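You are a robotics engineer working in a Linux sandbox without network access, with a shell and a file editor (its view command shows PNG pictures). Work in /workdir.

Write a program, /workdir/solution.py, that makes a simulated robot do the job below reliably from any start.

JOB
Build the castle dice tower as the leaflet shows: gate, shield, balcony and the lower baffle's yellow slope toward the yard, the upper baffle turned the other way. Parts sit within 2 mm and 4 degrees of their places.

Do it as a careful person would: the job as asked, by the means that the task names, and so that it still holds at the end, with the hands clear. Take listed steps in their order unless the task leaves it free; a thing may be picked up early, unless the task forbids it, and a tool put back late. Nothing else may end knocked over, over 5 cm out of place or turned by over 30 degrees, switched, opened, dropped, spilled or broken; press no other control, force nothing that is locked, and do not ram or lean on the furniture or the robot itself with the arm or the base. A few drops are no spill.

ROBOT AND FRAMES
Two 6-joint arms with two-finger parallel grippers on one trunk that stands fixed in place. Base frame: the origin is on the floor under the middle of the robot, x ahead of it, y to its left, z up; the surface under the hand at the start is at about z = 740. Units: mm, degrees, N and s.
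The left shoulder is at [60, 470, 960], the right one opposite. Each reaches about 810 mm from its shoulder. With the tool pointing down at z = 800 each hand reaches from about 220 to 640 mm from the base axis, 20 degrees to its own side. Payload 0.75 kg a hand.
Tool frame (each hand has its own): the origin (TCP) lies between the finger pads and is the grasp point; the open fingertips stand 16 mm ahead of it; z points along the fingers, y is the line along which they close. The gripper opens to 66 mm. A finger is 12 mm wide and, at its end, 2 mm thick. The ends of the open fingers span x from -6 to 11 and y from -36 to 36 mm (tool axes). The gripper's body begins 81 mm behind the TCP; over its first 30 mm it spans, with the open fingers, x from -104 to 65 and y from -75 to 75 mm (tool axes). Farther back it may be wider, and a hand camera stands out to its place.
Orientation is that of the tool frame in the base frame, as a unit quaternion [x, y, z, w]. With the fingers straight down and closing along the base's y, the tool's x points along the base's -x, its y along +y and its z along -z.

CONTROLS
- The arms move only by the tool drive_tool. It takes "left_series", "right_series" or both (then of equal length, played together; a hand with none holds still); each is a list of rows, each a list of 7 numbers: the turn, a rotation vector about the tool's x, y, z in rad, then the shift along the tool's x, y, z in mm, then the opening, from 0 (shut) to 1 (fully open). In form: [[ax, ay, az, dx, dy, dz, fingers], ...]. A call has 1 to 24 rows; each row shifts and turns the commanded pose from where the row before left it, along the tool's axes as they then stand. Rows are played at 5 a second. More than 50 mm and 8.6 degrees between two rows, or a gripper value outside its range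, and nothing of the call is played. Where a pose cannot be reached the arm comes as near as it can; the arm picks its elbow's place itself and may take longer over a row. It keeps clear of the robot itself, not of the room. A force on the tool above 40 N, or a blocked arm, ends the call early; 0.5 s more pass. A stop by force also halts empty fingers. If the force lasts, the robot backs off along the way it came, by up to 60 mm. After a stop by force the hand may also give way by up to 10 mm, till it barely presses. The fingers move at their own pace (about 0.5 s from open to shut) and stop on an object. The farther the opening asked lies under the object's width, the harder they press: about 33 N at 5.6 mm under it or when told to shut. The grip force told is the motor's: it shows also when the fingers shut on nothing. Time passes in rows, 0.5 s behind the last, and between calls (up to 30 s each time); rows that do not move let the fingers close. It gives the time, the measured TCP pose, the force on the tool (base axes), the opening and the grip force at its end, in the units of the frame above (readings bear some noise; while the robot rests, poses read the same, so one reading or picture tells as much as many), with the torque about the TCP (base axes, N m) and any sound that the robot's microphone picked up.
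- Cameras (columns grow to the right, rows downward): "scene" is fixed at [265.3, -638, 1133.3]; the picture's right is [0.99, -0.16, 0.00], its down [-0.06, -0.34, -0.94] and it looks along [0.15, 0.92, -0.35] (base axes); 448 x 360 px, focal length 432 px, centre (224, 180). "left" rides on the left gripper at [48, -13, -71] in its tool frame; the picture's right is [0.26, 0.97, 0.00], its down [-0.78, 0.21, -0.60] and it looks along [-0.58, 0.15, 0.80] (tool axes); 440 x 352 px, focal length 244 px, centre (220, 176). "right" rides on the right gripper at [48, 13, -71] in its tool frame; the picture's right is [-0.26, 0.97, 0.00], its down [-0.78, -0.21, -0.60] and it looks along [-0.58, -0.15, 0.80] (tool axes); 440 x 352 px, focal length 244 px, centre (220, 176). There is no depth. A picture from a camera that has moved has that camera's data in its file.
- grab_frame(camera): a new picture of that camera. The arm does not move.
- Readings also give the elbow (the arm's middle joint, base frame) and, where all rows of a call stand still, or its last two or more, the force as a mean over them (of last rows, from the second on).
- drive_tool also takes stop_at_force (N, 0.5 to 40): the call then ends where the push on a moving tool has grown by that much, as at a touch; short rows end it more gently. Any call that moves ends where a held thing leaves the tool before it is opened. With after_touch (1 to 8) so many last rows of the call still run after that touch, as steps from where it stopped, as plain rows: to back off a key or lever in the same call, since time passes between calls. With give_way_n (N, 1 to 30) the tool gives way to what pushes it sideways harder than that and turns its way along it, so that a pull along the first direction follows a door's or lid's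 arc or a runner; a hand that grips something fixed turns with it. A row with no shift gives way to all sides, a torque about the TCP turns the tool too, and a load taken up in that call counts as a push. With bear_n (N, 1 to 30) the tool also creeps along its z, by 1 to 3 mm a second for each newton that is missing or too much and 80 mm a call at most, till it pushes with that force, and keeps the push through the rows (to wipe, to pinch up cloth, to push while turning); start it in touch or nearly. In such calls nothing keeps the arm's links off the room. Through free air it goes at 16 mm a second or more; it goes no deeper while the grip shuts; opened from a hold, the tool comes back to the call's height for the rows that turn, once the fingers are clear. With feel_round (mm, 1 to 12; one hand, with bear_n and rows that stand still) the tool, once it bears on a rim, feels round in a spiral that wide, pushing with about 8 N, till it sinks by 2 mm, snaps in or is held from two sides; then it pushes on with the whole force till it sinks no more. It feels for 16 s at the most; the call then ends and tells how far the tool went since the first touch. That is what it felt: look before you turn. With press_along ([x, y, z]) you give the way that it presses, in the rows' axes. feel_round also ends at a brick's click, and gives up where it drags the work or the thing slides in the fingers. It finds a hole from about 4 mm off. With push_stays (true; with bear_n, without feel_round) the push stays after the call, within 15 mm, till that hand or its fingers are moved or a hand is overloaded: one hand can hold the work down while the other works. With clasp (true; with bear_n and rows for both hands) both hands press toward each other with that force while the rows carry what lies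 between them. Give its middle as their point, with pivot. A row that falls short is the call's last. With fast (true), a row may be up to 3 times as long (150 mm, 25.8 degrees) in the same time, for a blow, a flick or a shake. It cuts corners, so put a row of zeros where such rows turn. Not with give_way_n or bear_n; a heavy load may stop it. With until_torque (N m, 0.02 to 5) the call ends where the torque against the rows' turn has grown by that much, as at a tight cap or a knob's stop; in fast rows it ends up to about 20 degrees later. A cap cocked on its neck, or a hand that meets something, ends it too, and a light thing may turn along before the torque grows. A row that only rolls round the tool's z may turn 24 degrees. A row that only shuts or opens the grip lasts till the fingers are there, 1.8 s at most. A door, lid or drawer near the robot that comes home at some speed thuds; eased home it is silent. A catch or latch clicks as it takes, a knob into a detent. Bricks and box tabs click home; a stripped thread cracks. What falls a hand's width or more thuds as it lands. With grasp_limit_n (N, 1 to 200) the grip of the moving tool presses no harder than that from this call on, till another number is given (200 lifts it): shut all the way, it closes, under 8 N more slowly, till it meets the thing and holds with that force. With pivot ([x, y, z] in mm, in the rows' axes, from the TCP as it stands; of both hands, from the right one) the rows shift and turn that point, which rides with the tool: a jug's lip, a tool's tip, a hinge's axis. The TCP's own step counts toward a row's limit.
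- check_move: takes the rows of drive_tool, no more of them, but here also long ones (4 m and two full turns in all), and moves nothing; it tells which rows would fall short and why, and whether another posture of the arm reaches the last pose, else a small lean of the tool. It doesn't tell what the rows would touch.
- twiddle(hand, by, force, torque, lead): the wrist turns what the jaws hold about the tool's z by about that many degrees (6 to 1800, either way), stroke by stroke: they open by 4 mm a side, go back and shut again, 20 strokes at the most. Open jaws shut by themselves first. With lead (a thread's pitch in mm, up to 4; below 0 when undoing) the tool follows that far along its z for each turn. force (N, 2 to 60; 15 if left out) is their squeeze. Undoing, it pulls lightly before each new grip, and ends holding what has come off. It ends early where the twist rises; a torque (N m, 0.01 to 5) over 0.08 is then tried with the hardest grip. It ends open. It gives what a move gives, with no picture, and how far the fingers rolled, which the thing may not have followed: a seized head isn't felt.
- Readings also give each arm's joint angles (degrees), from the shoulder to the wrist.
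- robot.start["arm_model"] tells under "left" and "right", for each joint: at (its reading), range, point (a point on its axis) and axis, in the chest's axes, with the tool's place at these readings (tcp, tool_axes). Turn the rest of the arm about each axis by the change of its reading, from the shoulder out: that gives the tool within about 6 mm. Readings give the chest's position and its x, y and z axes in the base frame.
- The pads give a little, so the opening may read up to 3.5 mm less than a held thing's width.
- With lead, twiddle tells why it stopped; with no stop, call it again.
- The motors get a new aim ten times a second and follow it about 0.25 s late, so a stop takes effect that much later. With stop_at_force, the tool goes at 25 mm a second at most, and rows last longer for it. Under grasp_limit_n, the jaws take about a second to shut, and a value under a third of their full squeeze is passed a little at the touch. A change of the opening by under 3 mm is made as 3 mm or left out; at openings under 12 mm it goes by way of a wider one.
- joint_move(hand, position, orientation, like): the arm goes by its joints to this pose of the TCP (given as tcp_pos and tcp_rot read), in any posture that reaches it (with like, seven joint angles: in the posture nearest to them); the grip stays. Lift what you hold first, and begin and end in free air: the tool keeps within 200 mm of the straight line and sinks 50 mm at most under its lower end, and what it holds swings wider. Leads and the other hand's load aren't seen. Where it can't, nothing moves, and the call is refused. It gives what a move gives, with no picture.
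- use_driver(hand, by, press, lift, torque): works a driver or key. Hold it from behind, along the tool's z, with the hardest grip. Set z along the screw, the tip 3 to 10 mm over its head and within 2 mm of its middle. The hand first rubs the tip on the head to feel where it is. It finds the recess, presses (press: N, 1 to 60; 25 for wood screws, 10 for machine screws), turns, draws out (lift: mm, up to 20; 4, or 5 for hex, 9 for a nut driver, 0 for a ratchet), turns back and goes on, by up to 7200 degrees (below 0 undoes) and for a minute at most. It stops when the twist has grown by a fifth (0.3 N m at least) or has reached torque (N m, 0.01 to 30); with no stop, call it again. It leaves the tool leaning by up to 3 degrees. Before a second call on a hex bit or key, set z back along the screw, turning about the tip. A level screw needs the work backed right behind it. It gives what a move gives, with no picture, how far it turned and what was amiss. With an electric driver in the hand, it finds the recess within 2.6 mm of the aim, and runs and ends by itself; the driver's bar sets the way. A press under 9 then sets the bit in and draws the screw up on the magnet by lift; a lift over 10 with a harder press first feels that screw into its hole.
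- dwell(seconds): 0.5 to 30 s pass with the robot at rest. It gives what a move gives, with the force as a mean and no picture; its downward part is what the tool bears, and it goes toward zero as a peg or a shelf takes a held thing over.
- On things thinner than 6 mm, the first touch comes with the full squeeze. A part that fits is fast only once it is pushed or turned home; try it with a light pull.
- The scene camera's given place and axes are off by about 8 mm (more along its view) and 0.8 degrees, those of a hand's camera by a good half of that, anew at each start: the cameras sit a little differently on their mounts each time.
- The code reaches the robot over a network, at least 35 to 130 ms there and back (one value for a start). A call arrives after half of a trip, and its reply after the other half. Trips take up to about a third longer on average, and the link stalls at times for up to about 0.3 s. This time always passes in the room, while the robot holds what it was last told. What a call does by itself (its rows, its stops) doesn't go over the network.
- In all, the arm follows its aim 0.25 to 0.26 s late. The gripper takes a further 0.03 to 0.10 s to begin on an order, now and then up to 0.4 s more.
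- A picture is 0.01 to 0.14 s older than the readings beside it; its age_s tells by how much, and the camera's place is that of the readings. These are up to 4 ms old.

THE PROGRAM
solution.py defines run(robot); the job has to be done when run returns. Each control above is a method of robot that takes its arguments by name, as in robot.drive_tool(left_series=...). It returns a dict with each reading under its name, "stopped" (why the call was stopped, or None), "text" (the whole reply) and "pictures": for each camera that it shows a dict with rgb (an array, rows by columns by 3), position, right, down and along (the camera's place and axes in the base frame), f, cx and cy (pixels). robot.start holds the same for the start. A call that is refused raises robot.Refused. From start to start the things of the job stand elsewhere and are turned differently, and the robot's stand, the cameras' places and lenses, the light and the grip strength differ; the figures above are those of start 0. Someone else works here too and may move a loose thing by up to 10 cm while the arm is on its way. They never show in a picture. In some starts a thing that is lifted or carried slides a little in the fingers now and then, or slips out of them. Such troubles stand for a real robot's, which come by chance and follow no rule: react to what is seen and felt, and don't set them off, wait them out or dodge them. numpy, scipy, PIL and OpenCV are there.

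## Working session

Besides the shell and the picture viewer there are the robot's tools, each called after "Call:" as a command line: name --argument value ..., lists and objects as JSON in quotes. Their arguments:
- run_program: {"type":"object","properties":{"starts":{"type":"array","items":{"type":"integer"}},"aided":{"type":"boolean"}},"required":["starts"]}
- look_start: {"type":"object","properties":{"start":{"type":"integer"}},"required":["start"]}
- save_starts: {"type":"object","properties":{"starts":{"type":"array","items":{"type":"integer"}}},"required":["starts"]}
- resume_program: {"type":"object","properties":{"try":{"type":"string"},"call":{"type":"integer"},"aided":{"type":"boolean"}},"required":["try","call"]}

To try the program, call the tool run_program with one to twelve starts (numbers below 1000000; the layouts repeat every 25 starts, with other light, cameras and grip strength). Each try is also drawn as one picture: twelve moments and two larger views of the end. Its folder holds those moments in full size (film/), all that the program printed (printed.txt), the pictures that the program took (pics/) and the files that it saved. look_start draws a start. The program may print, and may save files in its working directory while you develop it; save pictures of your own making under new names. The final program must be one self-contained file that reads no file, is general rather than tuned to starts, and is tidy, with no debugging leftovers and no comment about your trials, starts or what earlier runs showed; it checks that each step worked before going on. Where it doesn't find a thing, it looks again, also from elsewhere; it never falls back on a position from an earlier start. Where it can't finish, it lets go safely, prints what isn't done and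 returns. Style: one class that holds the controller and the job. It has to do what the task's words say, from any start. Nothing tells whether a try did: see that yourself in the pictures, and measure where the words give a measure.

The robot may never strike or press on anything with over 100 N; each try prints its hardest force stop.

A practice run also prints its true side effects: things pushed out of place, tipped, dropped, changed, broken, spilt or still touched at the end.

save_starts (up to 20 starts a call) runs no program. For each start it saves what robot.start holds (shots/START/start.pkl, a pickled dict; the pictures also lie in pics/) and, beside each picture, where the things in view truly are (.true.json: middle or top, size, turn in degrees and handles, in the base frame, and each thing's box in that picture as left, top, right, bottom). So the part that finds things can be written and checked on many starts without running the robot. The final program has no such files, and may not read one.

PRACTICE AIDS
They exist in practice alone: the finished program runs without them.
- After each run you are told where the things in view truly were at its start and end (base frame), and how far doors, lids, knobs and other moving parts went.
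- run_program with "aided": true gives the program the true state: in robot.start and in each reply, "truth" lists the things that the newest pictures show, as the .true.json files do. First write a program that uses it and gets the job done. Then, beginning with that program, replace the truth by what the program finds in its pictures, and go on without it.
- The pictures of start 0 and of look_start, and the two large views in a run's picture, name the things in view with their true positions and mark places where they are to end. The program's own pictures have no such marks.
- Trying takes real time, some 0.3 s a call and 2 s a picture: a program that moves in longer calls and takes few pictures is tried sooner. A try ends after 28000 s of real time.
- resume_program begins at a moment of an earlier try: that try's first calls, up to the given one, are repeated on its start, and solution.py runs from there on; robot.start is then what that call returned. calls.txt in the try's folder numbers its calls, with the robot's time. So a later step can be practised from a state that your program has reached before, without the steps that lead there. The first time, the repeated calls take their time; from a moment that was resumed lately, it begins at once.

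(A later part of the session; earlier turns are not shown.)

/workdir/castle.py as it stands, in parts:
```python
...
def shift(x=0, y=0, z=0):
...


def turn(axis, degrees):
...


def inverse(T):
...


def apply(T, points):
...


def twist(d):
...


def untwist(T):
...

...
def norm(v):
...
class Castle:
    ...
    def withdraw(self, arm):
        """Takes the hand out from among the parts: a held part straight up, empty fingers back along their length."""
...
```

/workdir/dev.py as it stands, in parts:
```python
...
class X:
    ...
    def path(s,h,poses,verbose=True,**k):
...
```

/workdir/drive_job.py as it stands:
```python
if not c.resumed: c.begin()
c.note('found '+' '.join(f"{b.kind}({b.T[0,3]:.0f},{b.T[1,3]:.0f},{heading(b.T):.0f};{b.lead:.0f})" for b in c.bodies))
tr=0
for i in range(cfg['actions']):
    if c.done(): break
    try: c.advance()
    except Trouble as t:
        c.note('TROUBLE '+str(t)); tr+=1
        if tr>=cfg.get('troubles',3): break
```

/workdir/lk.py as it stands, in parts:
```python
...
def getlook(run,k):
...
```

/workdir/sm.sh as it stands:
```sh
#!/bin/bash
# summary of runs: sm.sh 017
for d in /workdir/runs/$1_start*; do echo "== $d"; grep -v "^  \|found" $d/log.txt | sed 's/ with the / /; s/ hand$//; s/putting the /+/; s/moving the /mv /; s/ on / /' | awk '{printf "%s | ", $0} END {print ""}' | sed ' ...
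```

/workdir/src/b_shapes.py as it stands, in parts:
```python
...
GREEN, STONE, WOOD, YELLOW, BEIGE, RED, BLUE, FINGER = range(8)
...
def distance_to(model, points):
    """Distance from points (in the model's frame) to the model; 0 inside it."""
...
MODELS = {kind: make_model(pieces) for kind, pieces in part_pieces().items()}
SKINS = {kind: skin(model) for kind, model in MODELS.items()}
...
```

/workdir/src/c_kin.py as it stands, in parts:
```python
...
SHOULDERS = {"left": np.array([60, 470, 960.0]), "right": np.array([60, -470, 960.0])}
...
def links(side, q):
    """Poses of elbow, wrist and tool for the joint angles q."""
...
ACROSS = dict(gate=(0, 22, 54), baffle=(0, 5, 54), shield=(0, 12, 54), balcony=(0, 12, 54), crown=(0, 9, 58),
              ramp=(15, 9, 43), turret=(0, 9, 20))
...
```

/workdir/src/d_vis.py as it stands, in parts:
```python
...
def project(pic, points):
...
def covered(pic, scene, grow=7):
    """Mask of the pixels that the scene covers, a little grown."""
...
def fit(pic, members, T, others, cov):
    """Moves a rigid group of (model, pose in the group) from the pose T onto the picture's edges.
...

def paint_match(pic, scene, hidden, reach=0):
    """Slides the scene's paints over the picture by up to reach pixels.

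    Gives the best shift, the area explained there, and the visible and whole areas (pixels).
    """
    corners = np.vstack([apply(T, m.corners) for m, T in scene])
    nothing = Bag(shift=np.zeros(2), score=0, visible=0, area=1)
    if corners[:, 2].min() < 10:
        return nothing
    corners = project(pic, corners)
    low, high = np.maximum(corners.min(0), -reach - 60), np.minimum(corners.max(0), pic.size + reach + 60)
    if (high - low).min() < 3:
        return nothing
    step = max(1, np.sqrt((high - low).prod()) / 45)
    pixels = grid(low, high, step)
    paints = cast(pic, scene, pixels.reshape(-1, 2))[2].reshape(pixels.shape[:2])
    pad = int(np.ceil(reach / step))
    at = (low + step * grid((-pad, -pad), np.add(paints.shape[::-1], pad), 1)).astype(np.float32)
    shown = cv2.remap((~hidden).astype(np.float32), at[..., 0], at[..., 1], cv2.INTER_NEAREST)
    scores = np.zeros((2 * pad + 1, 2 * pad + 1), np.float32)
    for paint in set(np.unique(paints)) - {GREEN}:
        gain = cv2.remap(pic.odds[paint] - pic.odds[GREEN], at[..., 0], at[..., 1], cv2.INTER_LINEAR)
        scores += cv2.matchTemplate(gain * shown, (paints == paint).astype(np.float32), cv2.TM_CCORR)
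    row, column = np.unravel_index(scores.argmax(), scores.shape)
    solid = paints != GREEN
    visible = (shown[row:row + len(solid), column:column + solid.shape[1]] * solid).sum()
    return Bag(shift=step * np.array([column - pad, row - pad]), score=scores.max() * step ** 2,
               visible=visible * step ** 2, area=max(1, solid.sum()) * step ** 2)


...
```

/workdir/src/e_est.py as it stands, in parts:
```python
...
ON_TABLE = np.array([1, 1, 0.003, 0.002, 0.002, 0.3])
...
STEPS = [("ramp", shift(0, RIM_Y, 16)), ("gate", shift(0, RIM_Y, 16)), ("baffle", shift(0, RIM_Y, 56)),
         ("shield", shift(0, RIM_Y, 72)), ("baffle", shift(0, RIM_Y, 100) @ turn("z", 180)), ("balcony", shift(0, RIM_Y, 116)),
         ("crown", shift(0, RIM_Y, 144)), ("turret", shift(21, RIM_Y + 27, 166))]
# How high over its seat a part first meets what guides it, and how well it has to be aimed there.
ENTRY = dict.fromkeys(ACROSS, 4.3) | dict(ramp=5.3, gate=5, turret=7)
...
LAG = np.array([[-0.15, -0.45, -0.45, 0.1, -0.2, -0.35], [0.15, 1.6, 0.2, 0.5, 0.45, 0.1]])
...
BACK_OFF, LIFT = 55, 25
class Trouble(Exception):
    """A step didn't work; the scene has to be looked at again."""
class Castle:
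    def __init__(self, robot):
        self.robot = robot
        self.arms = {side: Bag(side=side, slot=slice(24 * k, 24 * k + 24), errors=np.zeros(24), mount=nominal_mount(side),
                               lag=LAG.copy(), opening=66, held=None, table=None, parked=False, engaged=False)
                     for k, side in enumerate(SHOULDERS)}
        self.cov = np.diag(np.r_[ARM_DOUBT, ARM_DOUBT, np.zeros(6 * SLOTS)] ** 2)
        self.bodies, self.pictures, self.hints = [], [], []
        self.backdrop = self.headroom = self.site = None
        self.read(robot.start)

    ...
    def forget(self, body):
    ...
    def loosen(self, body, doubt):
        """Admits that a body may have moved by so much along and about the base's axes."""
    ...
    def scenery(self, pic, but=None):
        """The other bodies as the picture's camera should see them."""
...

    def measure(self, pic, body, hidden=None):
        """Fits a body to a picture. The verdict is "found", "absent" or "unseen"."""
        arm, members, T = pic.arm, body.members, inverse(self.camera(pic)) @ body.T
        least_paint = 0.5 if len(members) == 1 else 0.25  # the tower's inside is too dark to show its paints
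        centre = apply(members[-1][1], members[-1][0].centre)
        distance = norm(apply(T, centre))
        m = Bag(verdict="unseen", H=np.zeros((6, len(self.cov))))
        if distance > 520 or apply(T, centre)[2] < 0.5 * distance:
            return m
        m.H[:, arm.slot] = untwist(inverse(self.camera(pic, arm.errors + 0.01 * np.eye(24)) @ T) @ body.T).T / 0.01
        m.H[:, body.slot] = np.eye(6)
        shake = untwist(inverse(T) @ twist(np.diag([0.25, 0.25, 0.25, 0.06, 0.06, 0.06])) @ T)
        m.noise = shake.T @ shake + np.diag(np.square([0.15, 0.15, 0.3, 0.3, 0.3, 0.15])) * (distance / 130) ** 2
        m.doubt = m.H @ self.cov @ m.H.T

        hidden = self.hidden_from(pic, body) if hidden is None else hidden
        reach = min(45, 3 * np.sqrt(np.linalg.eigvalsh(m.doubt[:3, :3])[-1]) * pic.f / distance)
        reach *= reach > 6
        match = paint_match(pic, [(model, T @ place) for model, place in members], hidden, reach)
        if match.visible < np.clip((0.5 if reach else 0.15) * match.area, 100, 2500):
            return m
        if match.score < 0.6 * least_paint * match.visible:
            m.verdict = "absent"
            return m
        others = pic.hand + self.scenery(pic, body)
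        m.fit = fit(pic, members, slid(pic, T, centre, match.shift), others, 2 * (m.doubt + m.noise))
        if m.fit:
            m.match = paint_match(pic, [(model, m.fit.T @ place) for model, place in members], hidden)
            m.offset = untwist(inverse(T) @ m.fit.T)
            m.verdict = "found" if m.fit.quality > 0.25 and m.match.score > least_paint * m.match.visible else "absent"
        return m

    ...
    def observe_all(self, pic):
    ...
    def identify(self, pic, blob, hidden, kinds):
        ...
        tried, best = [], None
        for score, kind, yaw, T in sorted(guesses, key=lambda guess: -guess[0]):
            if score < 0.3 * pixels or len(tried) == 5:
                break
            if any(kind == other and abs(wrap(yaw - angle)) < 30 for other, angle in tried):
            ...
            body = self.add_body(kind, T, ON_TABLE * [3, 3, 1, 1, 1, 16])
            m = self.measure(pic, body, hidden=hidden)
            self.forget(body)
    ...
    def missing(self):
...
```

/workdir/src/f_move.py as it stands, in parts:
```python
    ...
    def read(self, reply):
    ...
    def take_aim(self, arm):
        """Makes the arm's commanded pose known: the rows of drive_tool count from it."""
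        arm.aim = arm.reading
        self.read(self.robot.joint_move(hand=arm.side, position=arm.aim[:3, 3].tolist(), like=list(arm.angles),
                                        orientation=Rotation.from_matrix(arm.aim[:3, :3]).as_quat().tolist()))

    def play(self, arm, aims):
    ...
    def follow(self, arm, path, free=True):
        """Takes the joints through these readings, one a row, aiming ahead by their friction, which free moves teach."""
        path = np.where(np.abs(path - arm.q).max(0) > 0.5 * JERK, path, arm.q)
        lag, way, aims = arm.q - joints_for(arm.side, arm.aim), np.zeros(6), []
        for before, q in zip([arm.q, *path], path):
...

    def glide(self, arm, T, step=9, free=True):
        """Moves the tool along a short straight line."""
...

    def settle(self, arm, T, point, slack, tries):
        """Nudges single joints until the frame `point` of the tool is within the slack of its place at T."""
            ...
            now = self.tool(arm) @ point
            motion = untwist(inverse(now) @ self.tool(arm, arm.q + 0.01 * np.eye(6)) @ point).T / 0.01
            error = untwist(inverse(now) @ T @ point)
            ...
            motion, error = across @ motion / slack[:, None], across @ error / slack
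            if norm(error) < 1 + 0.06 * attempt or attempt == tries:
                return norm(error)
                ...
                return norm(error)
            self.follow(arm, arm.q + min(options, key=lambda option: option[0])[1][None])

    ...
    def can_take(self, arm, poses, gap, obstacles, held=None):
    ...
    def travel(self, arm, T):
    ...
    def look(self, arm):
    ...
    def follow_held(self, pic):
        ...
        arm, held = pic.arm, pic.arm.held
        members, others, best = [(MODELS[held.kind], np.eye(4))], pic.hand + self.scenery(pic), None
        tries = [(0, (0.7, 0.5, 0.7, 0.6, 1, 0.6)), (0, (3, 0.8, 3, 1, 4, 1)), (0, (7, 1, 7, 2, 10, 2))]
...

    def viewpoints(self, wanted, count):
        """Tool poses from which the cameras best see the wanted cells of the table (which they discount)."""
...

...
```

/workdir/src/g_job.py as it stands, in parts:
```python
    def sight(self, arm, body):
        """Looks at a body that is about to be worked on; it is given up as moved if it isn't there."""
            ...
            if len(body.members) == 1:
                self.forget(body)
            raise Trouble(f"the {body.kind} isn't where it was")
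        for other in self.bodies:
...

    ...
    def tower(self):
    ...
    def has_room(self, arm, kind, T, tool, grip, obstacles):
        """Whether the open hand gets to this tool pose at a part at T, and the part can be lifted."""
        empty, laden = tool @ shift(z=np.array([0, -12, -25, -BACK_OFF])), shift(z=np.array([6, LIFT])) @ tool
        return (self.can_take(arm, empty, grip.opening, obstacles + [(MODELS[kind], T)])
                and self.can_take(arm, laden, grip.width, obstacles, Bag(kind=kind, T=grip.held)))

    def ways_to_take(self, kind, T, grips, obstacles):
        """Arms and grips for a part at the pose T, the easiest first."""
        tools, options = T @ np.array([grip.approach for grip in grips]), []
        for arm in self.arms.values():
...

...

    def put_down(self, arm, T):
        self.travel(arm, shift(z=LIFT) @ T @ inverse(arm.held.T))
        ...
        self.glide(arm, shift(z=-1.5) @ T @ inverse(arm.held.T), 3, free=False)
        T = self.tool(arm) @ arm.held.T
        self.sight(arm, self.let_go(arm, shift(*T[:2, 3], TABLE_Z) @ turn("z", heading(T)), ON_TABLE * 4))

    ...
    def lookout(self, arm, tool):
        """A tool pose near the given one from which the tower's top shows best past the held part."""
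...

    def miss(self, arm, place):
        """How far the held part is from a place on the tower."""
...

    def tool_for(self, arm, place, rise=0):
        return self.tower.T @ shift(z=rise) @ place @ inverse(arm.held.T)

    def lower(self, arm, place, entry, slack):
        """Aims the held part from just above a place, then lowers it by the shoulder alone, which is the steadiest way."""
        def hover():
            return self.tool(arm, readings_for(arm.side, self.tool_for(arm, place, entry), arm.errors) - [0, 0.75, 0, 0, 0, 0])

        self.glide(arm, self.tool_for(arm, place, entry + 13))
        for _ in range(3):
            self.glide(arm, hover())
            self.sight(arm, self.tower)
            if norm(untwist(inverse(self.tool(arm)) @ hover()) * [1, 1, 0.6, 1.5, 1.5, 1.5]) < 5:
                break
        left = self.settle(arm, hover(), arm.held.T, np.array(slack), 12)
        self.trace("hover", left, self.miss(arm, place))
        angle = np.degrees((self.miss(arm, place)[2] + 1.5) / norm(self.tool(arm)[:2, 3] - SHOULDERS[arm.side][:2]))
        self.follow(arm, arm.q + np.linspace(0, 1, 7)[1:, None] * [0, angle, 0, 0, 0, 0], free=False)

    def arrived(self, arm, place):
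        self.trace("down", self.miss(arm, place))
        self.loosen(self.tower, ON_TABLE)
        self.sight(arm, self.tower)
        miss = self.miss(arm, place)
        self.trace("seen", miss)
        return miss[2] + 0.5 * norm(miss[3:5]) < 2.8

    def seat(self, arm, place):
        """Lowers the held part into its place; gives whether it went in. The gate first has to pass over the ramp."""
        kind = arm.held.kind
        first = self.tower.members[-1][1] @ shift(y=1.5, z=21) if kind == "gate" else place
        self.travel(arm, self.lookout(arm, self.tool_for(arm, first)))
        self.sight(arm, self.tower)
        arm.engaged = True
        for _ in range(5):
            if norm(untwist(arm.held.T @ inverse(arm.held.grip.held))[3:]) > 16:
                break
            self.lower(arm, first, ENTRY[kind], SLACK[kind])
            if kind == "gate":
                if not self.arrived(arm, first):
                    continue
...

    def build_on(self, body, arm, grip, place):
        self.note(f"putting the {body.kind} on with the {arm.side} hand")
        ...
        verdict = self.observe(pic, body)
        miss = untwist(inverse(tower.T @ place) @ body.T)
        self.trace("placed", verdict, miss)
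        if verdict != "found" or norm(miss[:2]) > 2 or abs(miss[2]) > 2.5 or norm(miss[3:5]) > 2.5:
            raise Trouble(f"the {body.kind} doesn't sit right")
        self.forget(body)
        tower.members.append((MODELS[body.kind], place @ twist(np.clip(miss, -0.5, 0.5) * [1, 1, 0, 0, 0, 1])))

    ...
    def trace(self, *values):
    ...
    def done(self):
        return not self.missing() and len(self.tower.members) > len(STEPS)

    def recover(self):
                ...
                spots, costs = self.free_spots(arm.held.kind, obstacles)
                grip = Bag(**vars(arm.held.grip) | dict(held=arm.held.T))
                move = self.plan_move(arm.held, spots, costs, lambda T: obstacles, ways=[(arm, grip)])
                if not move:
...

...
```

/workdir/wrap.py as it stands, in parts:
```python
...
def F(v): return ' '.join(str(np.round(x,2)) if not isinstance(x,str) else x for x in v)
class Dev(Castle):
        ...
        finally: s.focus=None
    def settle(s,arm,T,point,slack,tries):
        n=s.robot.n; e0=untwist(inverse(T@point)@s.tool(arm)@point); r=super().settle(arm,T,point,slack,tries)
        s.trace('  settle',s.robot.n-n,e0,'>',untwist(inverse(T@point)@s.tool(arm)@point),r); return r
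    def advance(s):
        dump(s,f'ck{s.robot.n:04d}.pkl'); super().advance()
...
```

```bash
cd /workdir && python - <<'E'
def sub(f,a,b,c=1):
    s=open(f).read(); assert a in s,(f,a); open(f,'w').write(s.replace(a,b))
def cut(f,a,b,new):
    s=open(f).read(); i=s.index(a); j=s.index(b,i); open(f,'w').write(s[:i]+new+s[j:])
open('ed.py','w').write('''def sub(f,a,b):
    f='/workdir/src/'+f; s=open(f).read(); assert a in s,(f,a); open(f,'w').write(s.replace(a,b))
def cut(f,a,b,new):
    f='/workdir/src/'+f; s=open(f).read(); i=s.index(a); j=s.index(b,i) if b else len(s); open(f,'w').write(s[:i]+new+s[j:])
D,E,M,G,K,B='d_vis.py','e_est.py','f_move.py','g_job.py','c_kin.py','b_shapes.py'
''')
from ed import *
cut(E,'# How high over its seat','SPARE =','''# How a part is led in: the corner that goes first and its height over the seat, the tilt towards that corner,
# and the sideways offsets with which it first clears its mate and then leans on it.
LEAD_IN = dict.fromkeys(ACROSS, Bag(corner=(25, 31, 0), at=(0, 0, 2), tilt=(5.5, 4.5), clear=2.3, lean=-1.2)) | dict(
    ramp=Bag(corner=(21.5, 27.5, 0), at=(0, 0, 2.8), tilt=(6, 5), clear=-2.3, lean=1.2),
    gate=Bag(corner=(21.7, 0, 0), at=(0, 1.3, 23), tilt=(6, 0), clear=1.7, lean=-1.2))
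# A joint rests about SAG beyond its aim, give or take its FRICTION, and moves in jerks of about JERK.
SAG = np.array([0, 0.9, 0, 0.15, 0.1, -0.1])
FRICTION = np.array([0.15, 1.2, 0.45, 0.2, 0.3, 0.22])
JERK = np.array([0.07, 0.12, 0.1, 0.15, 0.17, 0.2])
''')
sub(E,'lag=LAG.copy(), ','friction=FRICTION, ')
sub(M,'''        arm.aim = arm.reading
''','''        arm.aim, arm.sag = arm.reading, SAG
''')
cut(M,'        lag, way, aims =','    def glide','''        way, aims = np.zeros(6), []
        for before, q in zip([arm.q, *path], path):
            way = np.where(np.abs(q - before) > 0.002, np.sign(q - before), way)
            aims.append(q + way * arm.friction)
        # The last aim takes the pull off the joints, so that they don't creep on.
        self.play(arm, links(arm.side, np.array(aims + aims[-1:] * 2 + [path[-1]]) - arm.sag)[2])
        overshoot = free * way * np.clip(arm.q - path[-1], -0.6, 0.6)
        arm.sag = arm.sag + 0.25 * way * overshoot
        arm.friction = np.clip(arm.friction - 0.2 * overshoot, 0.4 * FRICTION, 3 * FRICTION)

''')
cut(M,'            motion = untwist(inverse(now) @ self.tool(arm, arm.q + 0.01','            if norm(error) < 1 +','''            motion = untwist(inverse(now) @ self.tool(arm, arm.q + 0.01 * np.eye(6)) @ point).T / 0.01 / np.c_[slack]
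            error = untwist(inverse(now) @ T @ point) / slack
''')
sub(M,'def settle(self, arm, T, point, slack, tries):','def settle(self, arm, T, point, slack, tries, free=True):')
sub(M,'option[0])[1][None])','option[0])[1][None], free)')
cut(M,'        members, others, best =','    def viewpoints','''        model, others, fingers = MODELS[held.kind], pic.hand + self.scenery(pic), covered(pic, pic.hand, 3)
        tries = [(0, (0.7, 0.5, 0.7, 0.6, 1, 0.6)), (0, (3, 0.8, 3, 1, 4, 1)), (0, (7, 1, 7, 2, 10, 2))]
        tries += [(pivot, (4, 1, 4, 2, 7, 2)) for pivot in (-15, 15, -30, 30, -45, 45, -60, 60, -75, 75)]
        best, merit = None, 0
        for pivot, doubt in tries:
            if pivot == -15 and best and best.quality > 0.33:
                break
            T = shift(3, 0, 12) @ turn("y", pivot) @ shift(-3, 0, -12) @ held.T
            spread = untwist(inverse(T) @ twist(np.diag(doubt)) @ T)
            found = fit(pic, [(model, np.eye(4))], inverse(arm.mount) @ T, others, spread.T @ spread)
            if found:
                score = found.quality * paint_match(pic, [(model, found.T)], fingers, mercy=0.5).score
                if score > merit * (1.2 if pivot else 1.07):
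                    best, merit = found, score
        held.quality = best.quality if best else 0
        if held.quality > 0.25:
            held.T = arm.mount @ best.T

''')
sub(D,'def paint_match(pic, scene, hidden, reach=0):\n    """Slides the scene\'s paints over the picture by up to reach pixels.\n','def paint_match(pic, scene, hidden, reach=0, mercy=0):\n    """Slides the scene\'s paints over the picture by up to reach pixels; a wrong paint counts for `mercy`.\n')
sub(D,'''    if corners[:, 2].min() < 10:
        return nothing
    corners = project(pic, corners)
''','''    if corners[:, 2].max() < 30:
        return nothing
    corners = project(pic, np.maximum(corners, [-np.inf, -np.inf, 1]))
''')
sub(D,'''        gain = cv2.remap(pic.odds[paint] - pic.odds[GREEN], at[..., 0], at[..., 1], cv2.INTER_LINEAR)
''','''        gain = cv2.remap((1 - mercy) * pic.odds[paint] + mercy - (1 + mercy) * pic.odds[GREEN], at[..., 0], at[..., 1], cv2.INTER_LINEAR)
''')
sub(E,'def measure(self, pic, body, hidden=None):','def measure(self, pic, body, hidden=None, mercy=0.6):')
sub(E,"least_paint = 0.5 if len(members) == 1 else 0.25","least_paint = 0.55 if len(members) == 1 else 0.3")
sub(E,'if distance > 520 or apply(T, centre)[2] < 0.5 * distance:','if distance > 520 or apply(T, centre)[2] < 0.5 * distance - 40:')
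sub(E,'for model, place in members], hidden, reach)','for model, place in members], hidden, reach, mercy)')
sub(E,'for model, place in members], hidden)','for model, place in members], hidden, 0, mercy)')
sub(E,'m = self.measure(pic, body, hidden=hidden)','m = self.measure(pic, body, hidden, mercy=0)')

cut(G,'    def miss(self','    def build_on','''    def tool_for(self, arm, place, rise=0):
        return self.tower.T @ shift(z=rise) @ place @ inverse(arm.held.T)

    def standoff(self, place, T):
        """How high the highest corner of a part at T stands over its place on the tower."""
        miss = untwist(inverse(self.tower.T @ place) @ T)
        self.trace("standoff", miss)
        return miss[2] + 0.5 * np.abs(miss[3:5]).sum()

    def approach(self, arm, place):
        """Brings the held part just over a place and looks at both once more."""
        for _ in range(3):
            self.glide(arm, self.tool_for(arm, place, 9))
            self.sight(arm, self.tower)
            if norm(untwist(inverse(self.tool(arm)) @ self.tool_for(arm, place, 9)) * [1, 1, 0.6, 1.5, 1.5, 1.5]) < 5:
                return

    def lead_in(self, arm, place):
        """Dips one corner of the tilted part past its mate and leans it there, which lines up the other corners."""
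        way = LEAD_IN[arm.held.kind]
        side = np.sign(apply(inverse(self.tower.T @ place), SHOULDERS[arm.side]) * way.corner)
        corner = shift(*side * way.corner)
        tilted = corner @ turn("y", side[0] * way.tilt[0]) @ turn("x", -side[1] * way.tilt[1]) @ inverse(corner)
        clear, lean = (place @ shift(*way.at + side * offset) @ tilted for offset in (way.clear, way.lean))
        self.approach(arm, clear)
        self.settle(arm, self.tool_for(arm, clear, 8), arm.held.T @ corner, np.array([1.1, 1.1, 3, 1.2, 1.2, 1]), 4)
        for target, free in ((clear, True), (lean, False)):
            self.glide(arm, self.tool_for(arm, target), 3, free)
            self.settle(arm, self.tool_for(arm, target), arm.held.T @ corner, np.array([1.4, 1.4, 1.3, 1.5, 1.5, 1.5]), 3, free)
        if arm.held.kind == "gate":
            self.glide(arm, self.tool_for(arm, place @ shift(y=1), 17), 2, False)
            if self.standoff(place, self.tool(arm) @ arm.held.T) > 22:
                return
            self.sight(arm, self.tower)
            if self.standoff(place, self.tool(arm) @ arm.held.T) > 22:
                return
            self.glide(arm, self.tool_for(arm, place @ shift(y=0.6), 8), 3)
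            self.settle(arm, self.tool_for(arm, place @ shift(y=0.6), 8), arm.held.T, np.array([1.2, 0.8, 3, 1.2, 1.2, 1]), 3)
        self.glide(arm, self.tool_for(arm, place, -1.5), 1.5, False)

    def slip_on(self, arm, place):
        """Aims the turret closely and lowers it by the shoulder alone, which is the steadiest way."""
        self.approach(arm, place @ shift(z=6))
        self.settle(arm, self.tool_for(arm, place, 11), arm.held.T, np.array([0.5, 0.5, 2, 2, 2, 20]), 10)
        angle = np.degrees(13 / norm(self.tool(arm)[:2, 3] - SHOULDERS[arm.side][:2]))
        self.follow(arm, arm.q + np.linspace(0, 1, 7)[1:, None] * [0, angle, 0, 0, 0, 0], False)

    def seat(self, arm, place):
        """Lowers the held part into its place; gives whether it went in."""
        kind = arm.held.kind
        over = 21 if kind == "gate" else 2
        self.travel(arm, self.lookout(arm, self.tool_for(arm, place, over)))
        self.sight(arm, self.tower)
        arm.engaged = True
        for _ in range(6):
            if norm(untwist(arm.held.T @ inverse(arm.held.grip.held))[3:]) > 16:
                break
            self.glide(arm, self.tool_for(arm, place, over + 17))
            (self.slip_on if kind == "turret" else self.lead_in)(arm, place)
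            self.loosen(self.tower, ON_TABLE * 1.5)
            self.sight(arm, self.tower)
            self.trace("TRY", kind)
            if self.standoff(place, self.tool(arm) @ arm.held.T) < 3.2:
                return True
        return False

''')
cut(G,'        miss = untwist(inverse(tower.T @ place) @ body.T)','        self.forget(body)\n        tower.members','''        miss = untwist(inverse(tower.T @ place) @ body.T)
        self.trace("placed", verdict, miss)
        if verdict != "found" or norm(miss[:2]) > 2.5 or self.standoff(place, body.T) > (4.5 if body.kind == "ramp" else 3.2):
            raise Trouble(f"the {body.kind} doesn't sit right")
''')
cut(G,'        empty, laden = tool @','    def ways_to_take','''        empty, laden = tool @ shift(z=np.array([0, -12, -25, -BACK_OFF])), shift(z=np.array([6, LIFT])) @ tool
        if not (self.can_take(arm, empty, grip.opening, obstacles + [(MODELS[kind], T)]) and self.can_take(arm, laden, grip.width, obstacles)):
            return False
        apart = [(m, place) for m, place in obstacles if distance_to(m, apply(inverse(place) @ T, SKINS[kind])).min() > 3]
        return self.can_take(arm, laden, grip.width, apart, Bag(kind=kind, T=grip.held))

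''')
cut(G,'    def put_down','        T = self.tool(arm) @ arm.held.T\n        self.sight','''    def holds(self, arm):
        """The present grip, allowing for all, part or none of the way the part has turned in it; the table does the rest."""
        held, pads = arm.held, shift(3, 0, 12)
        turned = untwist(inverse(pads) @ held.T @ inverse(held.grip.held) @ pads) * [0, 0, 0, 1, 1, 0]
        return [Bag(**vars(held.grip) | dict(held=pads @ twist(-share * turned) @ inverse(pads) @ held.T, cost=share * norm(turned)))
                for share in (0, 0.25, 0.5, 1) if share * norm(turned) < 25]

    def put_down(self, arm, T):
        def tool(rise):
            tools = shift(z=rise) @ T @ inverse(np.array([grip.held for grip in self.holds(arm)]))
            return next((tool for tool in tools if self.can_take(arm, tool[None], arm.gap, [])), tools[-1])

        self.travel(arm, tool(LIFT))
        self.observe_all(self.look(arm))
        arm.engaged = True
        self.glide(arm, tool(6))
        self.settle(arm, tool(6), arm.held.T, np.array([2, 2, 2.5, 1, 1, 1.5]), 2)
        self.glide(arm, shift(z=-7.5) @ tool(6), 3, False)
''')
sub(G,'''                grip = Bag(**vars(arm.held.grip) | dict(held=arm.held.T))
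''','')
sub(G,'ways=[(arm, grip)])','ways=[(arm, grip) for grip in self.holds(arm)])')
sub(G,'return not self.missing() and len(self.tower.members) > len(STEPS)','return any(len(body.members) > len(STEPS) for body in self.bodies)')
s=open('wrap.py').read()
s=s.replace("def settle(s,arm,T,point,slack,tries):","def settle(s,arm,T,point,slack,tries,free=True):").replace("super().settle(arm,T,point,slack,tries)","super().settle(arm,T,point,slack,tries,free)")
open('wrap.py','w').write(s)
E
./mk.sh; cat > rep.py <<'E'
# rep.py run k... : replay a look, print verdicts
from lk import *
for k in sys.argv[2:]:
    c,pic=getlook(sys.argv[1],k); h=pic.arm.held
    if h: print(k,'held',h.kind,round(h.quality,2),untwist(h.T@inverse(h.grip.held)))
    for b in c.bodies:
        m=c.measure(pic,b)
        if m.verdict!='unseen': print(k,b.kind,m.verdict,*(F([m.fit.quality,m.match.score/max(1,m.match.visible),m.offset]),) if getattr(m,'fit',None) else '')
E
python rep.py 017_start1 7; python rep.py 017_start6 1 4; python rep.py 017_start4 70 78 | grep "yard\|held"; python rep.py 014_start0 23 | grep held
```

```text
7 crown found 0.48 0.93 [-0.15  0.66  0.7  -0.02  0.07  0.16]
7 yard found 0.48 0.96 [-0.01 -0.17  0.36 -0.22  0.14  0.08]
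1 baffle found 0.44 0.93 [ 1.02 -0.71  1.89 -0.44  0.13  0.16]
1 yard found 0.44 0.86 [-0.71 -0.61 -0.1  -0.03 -0.22 -0.15]
1 ramp found 0.46 0.77 [-0.21  1.89  0.19 -0.18 -1.05 -0.34]
1 crown found 0.41 0.94 [ 1.38  0.42  0.02 -0.06  0.22 -0.11]
1 turret found 0.49 0.92 [ 0.49  1.18 -0.46 -0.25  0.05  0.48]
4 held baffle 0.36 [-1.79  0.3  -3.28  0.29 -0.3   0.04]
70 held balcony 0.47 [-1.22 -0.2   3.4   0.87 -0.29  0.06]
70 yard found 0.43 0.68 [ 0.27 -0.09 -0.69 -0.14 -0.05 -0.27]
78 held balcony 0.46 [-0.1  -0.18 -1.07  0.63 -0.65  0.01]
78 yard found 0.41 0.66 [ 0.16 -0.57 -0.96 -0.4  -0.16 -0.32]
23 held gate 0.54 [-8.26 -0.39  1.38 -1.27 44.2   2.07]
```

```bash
cd /workdir && cp drive_job.py drive.py && python - <<'E'
s=open('wrap.py').read()
s=s.replace("    def advance(s):","""    def seat(s,arm,place):
        for i in range(s.repeat):
            super().seat(arm,place); s.withdraw(arm)
        return super().seat(arm,place)
    def advance(s):""")
s=s.replace("c.t0=t0","c.t0=t0; c.repeat=cfg.get('repeat',0)")
open('wrap.py','w').write(s)
E
cat > tries.py <<'E'
import re,sys,glob,numpy as np
np.set_printoptions(suppress=True,precision=1,linewidth=200,floatmode='fixed')
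def vec(l): return np.array(re.findall(r'-?\d+\.\d*(?:e-?\d+)?',l[l.rindex('['):]),float)
tot={}
for f in sum([sorted(glob.glob(f'runs/{a}*/log.txt')) for a in sys.argv[1:]],[]):
    L=open(f).read().split('\n'); out=[]
    for i,l in enumerate(L):
        if '] TRY' in l:
            k=l.split()[-1]; m=vec(L[i+1]); s=m[2]+0.5*np.abs(m[3:5]).sum(); ok=s<3.2
            out.append(f"{k[:3]}{'+' if ok else '-'}{s:.1f}"+('' if ok else f"@{l.split()[0][1:]}")); tot.setdefault(k,[]).append(ok)
    print(f[5:-8],' '.join(out))
print({k:f'{sum(v)}/{len(v)}' for k,v in tot.items()})
E
echo '{"actions":40,"troubles":6,"resume":"","repeat":2}' > cfg.json
```

```text
(no output)
```

Call:
run_program --starts '[5,3]' --aided true

```text
start 5: the program ran to its end; ended at 893 s after 535 calls; force stops 0; side effects: none; picture: runs/019_start5/film.png
truly, at the start (base frame, mm): castle courtyard middle [561.0, 202.0, 754.0], turned -72.0 degrees; beige ramp middle [329.0, 141.0, 755.0], turned 69.0 degrees; gate storey middle [287.0, 242.0, 762.0], turned -134.0 degrees; baffle floor middle [487.0, 389.0, 750.0], turned 138.0 degrees; shield storey middle [422.0, -75.0, 756.0], turned -178.0 degrees; baffle floor middle [607.0, 410.0, 750.0], turned 126.0 degrees; balcony storey middle [506.0, -147.0, 756.0], turned 57.0 degrees; battlements middle [440.0, 24.0, 755.0], turned 7.0 degrees; red roofed turret middle [322.0, -101.0, 758.0], turned 145.0 degrees
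truly, at the end (base frame, mm): castle courtyard middle [279.0, 29.0, 754.0], turned -140.0 degrees; gate storey middle [300.0, 4.0, 778.0], turned -139.0 degrees; baffle floor middle [300.0, 4.0, 806.0], turned -139.0 degrees; shield storey middle [300.0, 5.0, 828.0], turned -140.0 degrees; baffle floor middle [300.0, 4.0, 850.0], turned 40.0 degrees; balcony storey middle [297.0, 7.0, 872.0], turned -140.0 degrees; battlements middle [300.0, 4.0, 899.0], turned -140.0 degrees; red roofed turret middle [300.0, -30.0, 924.0], turned 113.0 degrees
calls 535 real 1701 members [9]

start 3: the program ran to its end; ended at 922 s after 532 calls; force stops 0; side effects: none; picture: runs/019_start3/film.png
truly, at the start (base frame, mm): castle courtyard middle [402.0, 89.0, 754.0], turned -60.0 degrees; beige ramp middle [571.0, 122.0, 755.0], turned -114.0 degrees; gate storey middle [468.0, 265.0, 762.0], turned -49.0 degrees; baffle floor middle [610.0, -13.0, 750.0], turned -88.0 degrees; shield storey middle [503.0, -38.0, 756.0], turned 106.0 degrees; baffle floor middle [506.0, 362.0, 750.0], turned -65.0 degrees; balcony storey middle [378.0, -154.0, 756.0], turned 113.0 degrees; battlements middle [631.0, -209.0, 755.0], turned 180.0 degrees; red roofed turret middle [487.0, -189.0, 758.0], turned -50.0 degrees
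truly, at the end (base frame, mm): castle courtyard middle [297.0, 29.0, 754.0], turned 174.0 degrees; beige ramp middle [294.0, -2.0, 771.0], turned 174.0 degrees; gate storey middle [294.0, -3.0, 778.0], turned 174.0 degrees; baffle floor middle [610.0, -13.0, 750.0], turned -88.0 degrees; shield storey middle [503.0, -38.0, 756.0], turned 106.0 degrees; baffle floor middle [506.0, 362.0, 750.0], turned -65.0 degrees; balcony storey middle [378.0, -154.0, 756.0], turned 113.0 degrees; battlements middle [471.0, -356.0, 755.0], turned 105.0 degrees; red roofed turret middle [487.0, -189.0, 758.0], turned -50.0 degrees
calls 532 real 1336 members [3]
```

```bash
cd /workdir; ./sm.sh 019; python tries.py 019
```

```text
== /workdir/runs/019_start3
32 mv yard left | 48 TROUBLE the yard slipped out of the left | 52 mv crown right | 74 +ramp left | 200 TROUBLE the ramp doesn't go in | 209 +ramp left | 296 +gate left | 408 mv shield right | 412 TROUBLE took another view of the shield | 452 TROUBLE can't find the shield | 492 TROUBLE can't find the shield | 532 TROUBLE can't find the shield | 532 end | 
== /workdir/runs/019_start5
32 mv yard left | 54 +ramp left | 109 +gate left | 214 +baffle left | 269 +shield right | 322 +baffle left | 376 +balcony right | 434 +crown left | 491 +turret right | 535 end | 
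019_start3 ram+2.2 ram-6.3@113 ram-3.3@121 ram+2.6 ram-3.3@145 ram-6.3@157 ram-6.2@168 ram-5.4@180 ram-5.9@190 ram-5.2@200 ram-4.3@231 ram-4.3@245 ram-5.8@255 ram+2.2 ram+2.0 ram+2.4 gat-26.7@324 gat-6.1@340 gat+2.4 gat-4.1@374 gat+1.3 gat+1.3
019_start5 ram+2.2 ram+1.5 ram+2.3 gat-6.1@142 gat+1.0 gat-26.5@165 gat+1.0 gat-26.0@198 gat+1.0 baf+1.7 baf+1.5 baf+1.5 shi+0.9 shi+1.1 shi+0.8 baf+1.2 baf+0.9 baf+0.2 bal+0.7 bal+0.9 bal+0.9 cro+1.0 cro+0.9 cro+0.8 tur+0.7 tur+0.4 tur+1.0
{'ramp': '8/19', 'gate': '6/12', 'baffle': '6/6', 'shield': '3/3', 'balcony': '3/3', 'crown': '3/3', 'turret': '3/3'}
```

```bash
cd /workdir && awk '{n=substr($1,2)+0} n>=100 && n<=168' runs/019_start3/log.txt | grep -v "look\|found" | cut -c1-140; grep -A3 "TRY ramp" runs/019_start3/log.txt | grep standoff | cut -c1-90 | tail -9
```

```text
  [101 196s] TRY ramp
  [101 196s] standoff [ 0.12  0.2   1.95 -0.03 -0.49  0.06]
  [109 207s]   settle 2 [ 1.26 -2.25  0.5   0.12 -0.31 -0.15] > [-0.14 -0.68  0.71  0.45  0.04 -0.36] 0.85
  [110 209s]   settle 0 [-0.6  -0.53  0.2  -0.03  0.   -0.32] > [-0.6  -0.53  0.2  -0.03  0.   -0.32] 0.63
  [111 211s]   settle 0 [-0.14 -0.02  0.14  0.06  0.2  -0.01] > [-0.14 -0.02  0.14  0.06  0.2  -0.01] 0.21
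  [113 214s] TRY ramp
  [113 214s] standoff [-0.1   0.47  5.99 -0.53 -0.09  0.14]
  [117 220s]   settle 1 [ 0.95  0.7   0.53  0.71 -0.1   0.02] > [ 0.24  0.13  0.46  0.57  0.08 -0.21] 0.6
  [118 222s]   settle 0 [-0.05  0.53 -0.02  0.07  0.    0.23] > [-0.05  0.53 -0.02  0.07  0.    0.23] 0.41
  [119 223s]   settle 0 [-0.56  0.02 -0.36  0.17 -0.07 -0.13] > [-0.56  0.02 -0.36  0.17 -0.07 -0.13] 0.51
  [121 226s] TRY ramp
  [121 226s] standoff [0.06 0.03 2.69 1.12 0.14 0.19]
  [128 237s]   settle 4 [-0.36  2.34  3.05 -0.67  0.12 -0.08] > [ 0.31 -0.25  0.47 -1.25 -0.03  0.45] 1.2
  [129 239s]   settle 0 [ 0.64  0.09 -0.71  0.02 -0.1   0.02] > [ 0.64  0.09 -0.71  0.02 -0.1   0.02] 0.72
  [130 240s]   settle 0 [-0.57 -0.12  1.    0.27  0.12  0.02] > [-0.57 -0.12  1.    0.27  0.12  0.02] 0.9
  [132 243s] TRY ramp
  [132 243s] standoff [ 0.11  0.09  2.31  0.49 -0.1   0.2 ]
  [138 251s]   settle 0 [ 0.36  0.05  2.01 -0.2   0.24  0.01] > [ 0.36  0.05  2.01 -0.2   0.24  0.01] 0.79
  [140 255s]   settle 1 [-1.18  0.42  0.6   0.14  0.03  0.21] > [-0.25 -0.51 -0.11 -0.01  0.04  0.04] 0.41
  [143 260s]   settle 2 [-1.83 -0.05 -0.11  0.24  0.23  0.44] > [-0.84 -0.17  0.23  0.16 -0.01  0.34] 0.69
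  [145 263s] TRY ramp
  [145 263s] standoff [0.03 0.17 2.58 1.12 0.32 0.35]
  [152 273s]   settle 4 [ 0.27 -0.21  2.12 -1.13 -0.02  0.04] > [-0.3  -0.44  1.53 -1.38  0.04  0.2 ] 1.37
  [154 277s]   settle 1 [ 0.24 -1.35  0.27 -0.2  -0.13 -0.16] > [ 0.39  0.91  0.42  0.46 -0.14  0.19] 0.85
  [155 278s]   settle 0 [-0.32 -0.34  0.33  0.31  0.17  0.02] > [-0.32 -0.34  0.33  0.31  0.17  0.02] 0.48
  [157 281s] TRY ramp
  [157 281s] standoff [-0.18  0.05  5.77 -0.65 -0.39  0.08]
  [164 292s]   settle 4 [-0.77  0.61 -0.6   0.76  0.02 -0.22] > [-0.67  0.33  0.37  0.58 -0.47 -0.17] 0.95
  [165 294s]   settle 0 [-1.14 -0.06  0.35 -0.08 -0.05  0.14] > [-1.14 -0.06  0.35 -0.08 -0.05  0.14] 0.87
  [166 295s]   settle 0 [-1.18  0.1  -0.63  0.03 -0.    0.2 ] > [-1.18  0.1  -0.63  0.03 -0.    0.2 ] 0.98
  [168 298s] TRY ramp
  [168 298s] standoff [-0.45  4.11  6.04  0.32  0.08  0.97]
  [180 316s] standoff [-0.43 -0.05  5.33 -0.1  -0.08  0.04]
  [190 331s] standoff [-0.18  0.09  5.69 -0.11  0.3   0.28]
  [200 346s] standoff [-0.12 -0.48  4.99 -0.25  0.25  0.17]
  [231 401s] standoff [-0.08 -0.2   1.89 -4.71 -0.11  0.2 ]
  [245 422s] standoff [-0.06 -0.05  3.59 -1.43  0.07  0.23]
  [255 438s] standoff [ 0.04  2.86  4.59  1.89 -0.48  0.65]
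  [268 457s] standoff [ 0.25 -0.36  1.79 -0.12 -0.72  0.31]
  [280 475s] standoff [ 0.22 -0.38  1.92 -0.05 -0.11 -0.02]
  [293 495s] standoff [ 0.11  0.46  1.79 -0.92 -0.23  0.19]
```

```bash
cd /workdir && (awk '{n=substr($1,2)+0} n>=314 && n<=374' runs/019_start3/log.txt;  awk '{n=substr($1,2)+0} n>=128 && n<=200' runs/019_start5/log.txt) | grep -v "look\|found\|TRY" | cut -c1-140 | sed 's/settle \([0-9]*\).*>/settle \1/' | awk '{$2="";print}'
```

```text
[316  settle 1 [ 0.77 -0.02 0.98 0.01 0.18 0.08] 0.79
[318  settle 1 [-0.25 -0.15 1.17 0.1 0.07 0.12] 0.93
[322  settle 3 [ 0.72 -0.96 -0.06 0.17 0.15 -0.05] 0.87
[323  standoff [-3.21 1.34 25.88 0.5 0.58 0.19]
[324  standoff [-3.36 1.76 25.87 0.95 0.65 0.04]
[329  settle 2 [-0.37 1.05 0.04 -0.15 0.03 0.01] 1.02
[331  settle 1 [ 0.43 -1.17 -0.35 -0.13 -0.16 -0.22] 0.95
[335  settle 3 [ 0.85 -0.66 -1.4 0.42 -0.07 -0.21] 1.36
[336  standoff [ 0.54 -0.69 16.79 -0.11 -0.25 -0.08]
[337  standoff [ 0.4 -0.16 16.76 0.29 -0.15 -0.15]
[338  settle 0 [-0.09 -0.28 2. 0.13 -0.01 -0.18] 0.78
[340  standoff [-1.01 1.84 5.57 -0.59 0.46 -0.05]
[344  settle 1 [ 0.76 -0.64 0.17 0.57 -0.02 0.07] 1.02
[346  settle 1 [ 0.3 -0.73 0.36 0.02 0.03 0.02] 0.63
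[347  settle 0 [ 0.11 0.05 0.68 -0.32 0.03 0.04] 0.57
[348  standoff [ 0.35 0.65 16.31 -0.27 -0.06 -0.18]
[349  standoff [ 0.51 0.18 16.38 -0.74 -0.34 -0.12]
[351  settle 1 [-0.62 0.42 -1.77 -0.1 -0.19 -0.21] 0.98
[353  standoff [-0.19 0.14 1.89 -0.98 0.09 -0.06]
[364  settle 4 [-0.59 0.48 2.47 -0.02 -0.41 0.03] 1.12
[366  settle 1 [-0.12 0.36 -0.57 0.06 -0.03 0.28] 0.55
[369  settle 2 [-0.15 -0.56 -0.25 -0.28 -0.04 0.28] 0.53
[370  standoff [ 0.3 0.41 15.7 -0.08 0.04 0.01]
[371  standoff [ 0.61 -0.48 16.16 -0.85 -0.41 -0.18]
[372  settle 0 [-0.37 -0.41 -0.2 0.21 -0.01 0.12] 0.64
[374  standoff [-0.31 0.25 4.07 0.08 0. 0.17]
[130  settle 2 [-0.14 -0.46 0.33 -0.08 0.34 0.03] 0.48
[134  settle 3 [-1.09 -0.6 -1.97 -0.45 0.55 0.05] 1.82
[135  standoff [-0.14 2.23 15.78 -0.11 0.07 -0.01]
[136  standoff [-0.41 2.19 15.73 -0.19 0.48 0.18]
[140  settle 3 [ 0.32 2.4 1.51 0.23 -0.09 -0.15] 3.07
[142  standoff [ 0.22 2.73 5.19 -1.65 0.08 0.42]
[145  settle 0 [-0.69 0.16 0.2 0.28 -0.04 0.11] 0.7
[147  settle 1 [ 0.11 -0.18 0.45 -0.09 -0.08 -0.12] 0.39
[148  settle 0 [-0.28 -0.11 0.49 -0.05 0.34 -0.06] 0.49
[149  standoff [-0.39 0.74 17.78 -0.07 0.08 -0.07]
[150  standoff [-0.39 0.54 17.82 -0.35 0.04 0.03]
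[152  settle 1 [-0.36 0.17 0.04 -0.09 0.33 -0.32] 0.57
[154  standoff [ 0.13 -0.31 0.91 -0.04 -0.15 -0.35]
[161  settle 0 [-0.23 0.32 2.18 0.06 0.06 0.25] 0.85
[162  settle 0 [ 0.01 -0.4 -0.98 -0.14 -0.02 0.19] 0.82
[163  settle 0 [ 0.23 -0.09 -0.38 0.05 0.09 0.19] 0.37
[164  standoff [ 2.6 3.58 25.81 0.78 -0.44 -0.09]
[165  standoff [ 2.59 3.43 25.85 0.58 -0.71 -0.24]
[169  settle 1 [ 0.57 -0.36 2.43 0.19 0.09 0.02] 1.03
[173  settle 3 [ 0.46 0.79 0.86 0.29 -0.1 -0.06] 0.95
[177  settle 3 [-0.07 -1. -1.3 -0.16 0.06 0.32] 1.25
[178  standoff [-0.04 -0.82 15.2 -0.41 0.22 0.21]
[179  standoff [ 0.24 -1.04 15.23 -0.69 0.12 0.16]
[181  settle 1 [ 0.8 -0.43 -0.54 -0.18 -0.12 0.2 ] 0.91
[183  standoff [ 0.17 -0.19 0.86 -0.08 0.19 -0.4 ]
[192  settle 2 [ 0.57 0.71 -0.73 0.22 0.02 0.33] 0.94
[195  settle 2 [-0.59 -0.29 -0.34 -0.14 0.24 0.26] 0.59
[196  settle 0 [-0.92 -0.29 0.06 -0.14 -0.01 0.25] 0.72
[197  standoff [ 3.42 4.25 25.1 1.05 -0.43 -0.27]
[198  standoff [ 3.53 3.87 25.16 0.77 -0.82 -0.49]
```

```bash
cd /workdir && head -1 runs/019_start3/log.txt | cut -c1-330; awk '{n=substr($1,2)+0} n>=40 && n<=52 || n>=408 && n<=413' runs/019_start3/log.txt | cut -c1-140 | head -30; ls runs/019_start3/ck*; grep -n "look" runs/019_start3/log.txt | awk '{n=substr($2,2)+0} n>=408 && n<=413'
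```

```text
[32 45s 77r] found baffle(509,366,-64;7958) gate(472,269,-48;2428) ramp(577,126,-113;1563) baffle(618,-10,-88;1461) yard(407,92,-60;29460) shield(510,-35,106;11) turret(493,-188,-1;1495) crown(639,-208,180;410) balcony(379,-154,113;437)
  [42 92s]   settle 3 [ 2.58 -1.14  3.49 -0.02  0.78 -0.14] > [ 0.27 -0.63  1.26 -0.26  0.38  0.11] 0.81
  [43 92s] look2
  [43 92s]      yard found 0.55 0.91 3070 [ 0.04  0.09  0.37  0.26  0.02 -0.08]
  [46 95s] look3 held 0.51 [ 0.02  1.57  0.29  6.77 -0.13  0.16]
[48 103s 140r] TROUBLE the yard slipped out of the left hand
  [52 111s] look4
  [52 111s]      balcony found 0.46 0.86 447 [-0.29 -0.94  0.57  0.27  1.03 -0.06]
  [52 111s]      turret found 0.38 0.71 103 [ 0.22  0.18 -0.25 -0.57  0.17  0.07]
  [52 111s]      ramp found 0.57 0.94 284 [-0.1  -0.09  0.21  0.12  0.48 -0.06]
[52 111s 151r] moving the crown with the right hand
  [408 680s] look81
  [408 680s]      yard found 0.48 0.94 1235 [-0.12 -0.25 -0.42 -0.31  0.03 -0.05]
  [408 680s]      gate found 0.54 0.85 1720 [-0.27  0.05  0.93  0.41 -0.08  0.05]
  [408 680s] placed found [-0.18  0.24  0.89  0.4  -0.08  0.1 ]
  [408 680s] standoff [-0.18  0.24  0.89  0.4  -0.08  0.1 ]
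[408 680s 1064r] moving the shield with the right hand
  [412 693s] look82
  [412 693s]      shield found 0.57 0.94 2013 [-1.64  1.88  0.71 -0.4  -0.04  0.01]
[412 693s 1076r] TROUBLE took another view of the shield
runs/019_start3/ck0032.pkl
runs/019_start3/ck0048.pkl
runs/019_start3/ck0052.pkl
runs/019_start3/ck0074.pkl
runs/019_start3/ck0200.pkl
runs/019_start3/ck0296.pkl
runs/019_start3/ck0408.pkl
runs/019_start3/ck0412.pkl
runs/019_start3/ck0452.pkl
runs/019_start3/ck0492.pkl
runs/019_start3/ck0532.pkl
305:  [408 680s] look81
311:  [412 693s] look82
```

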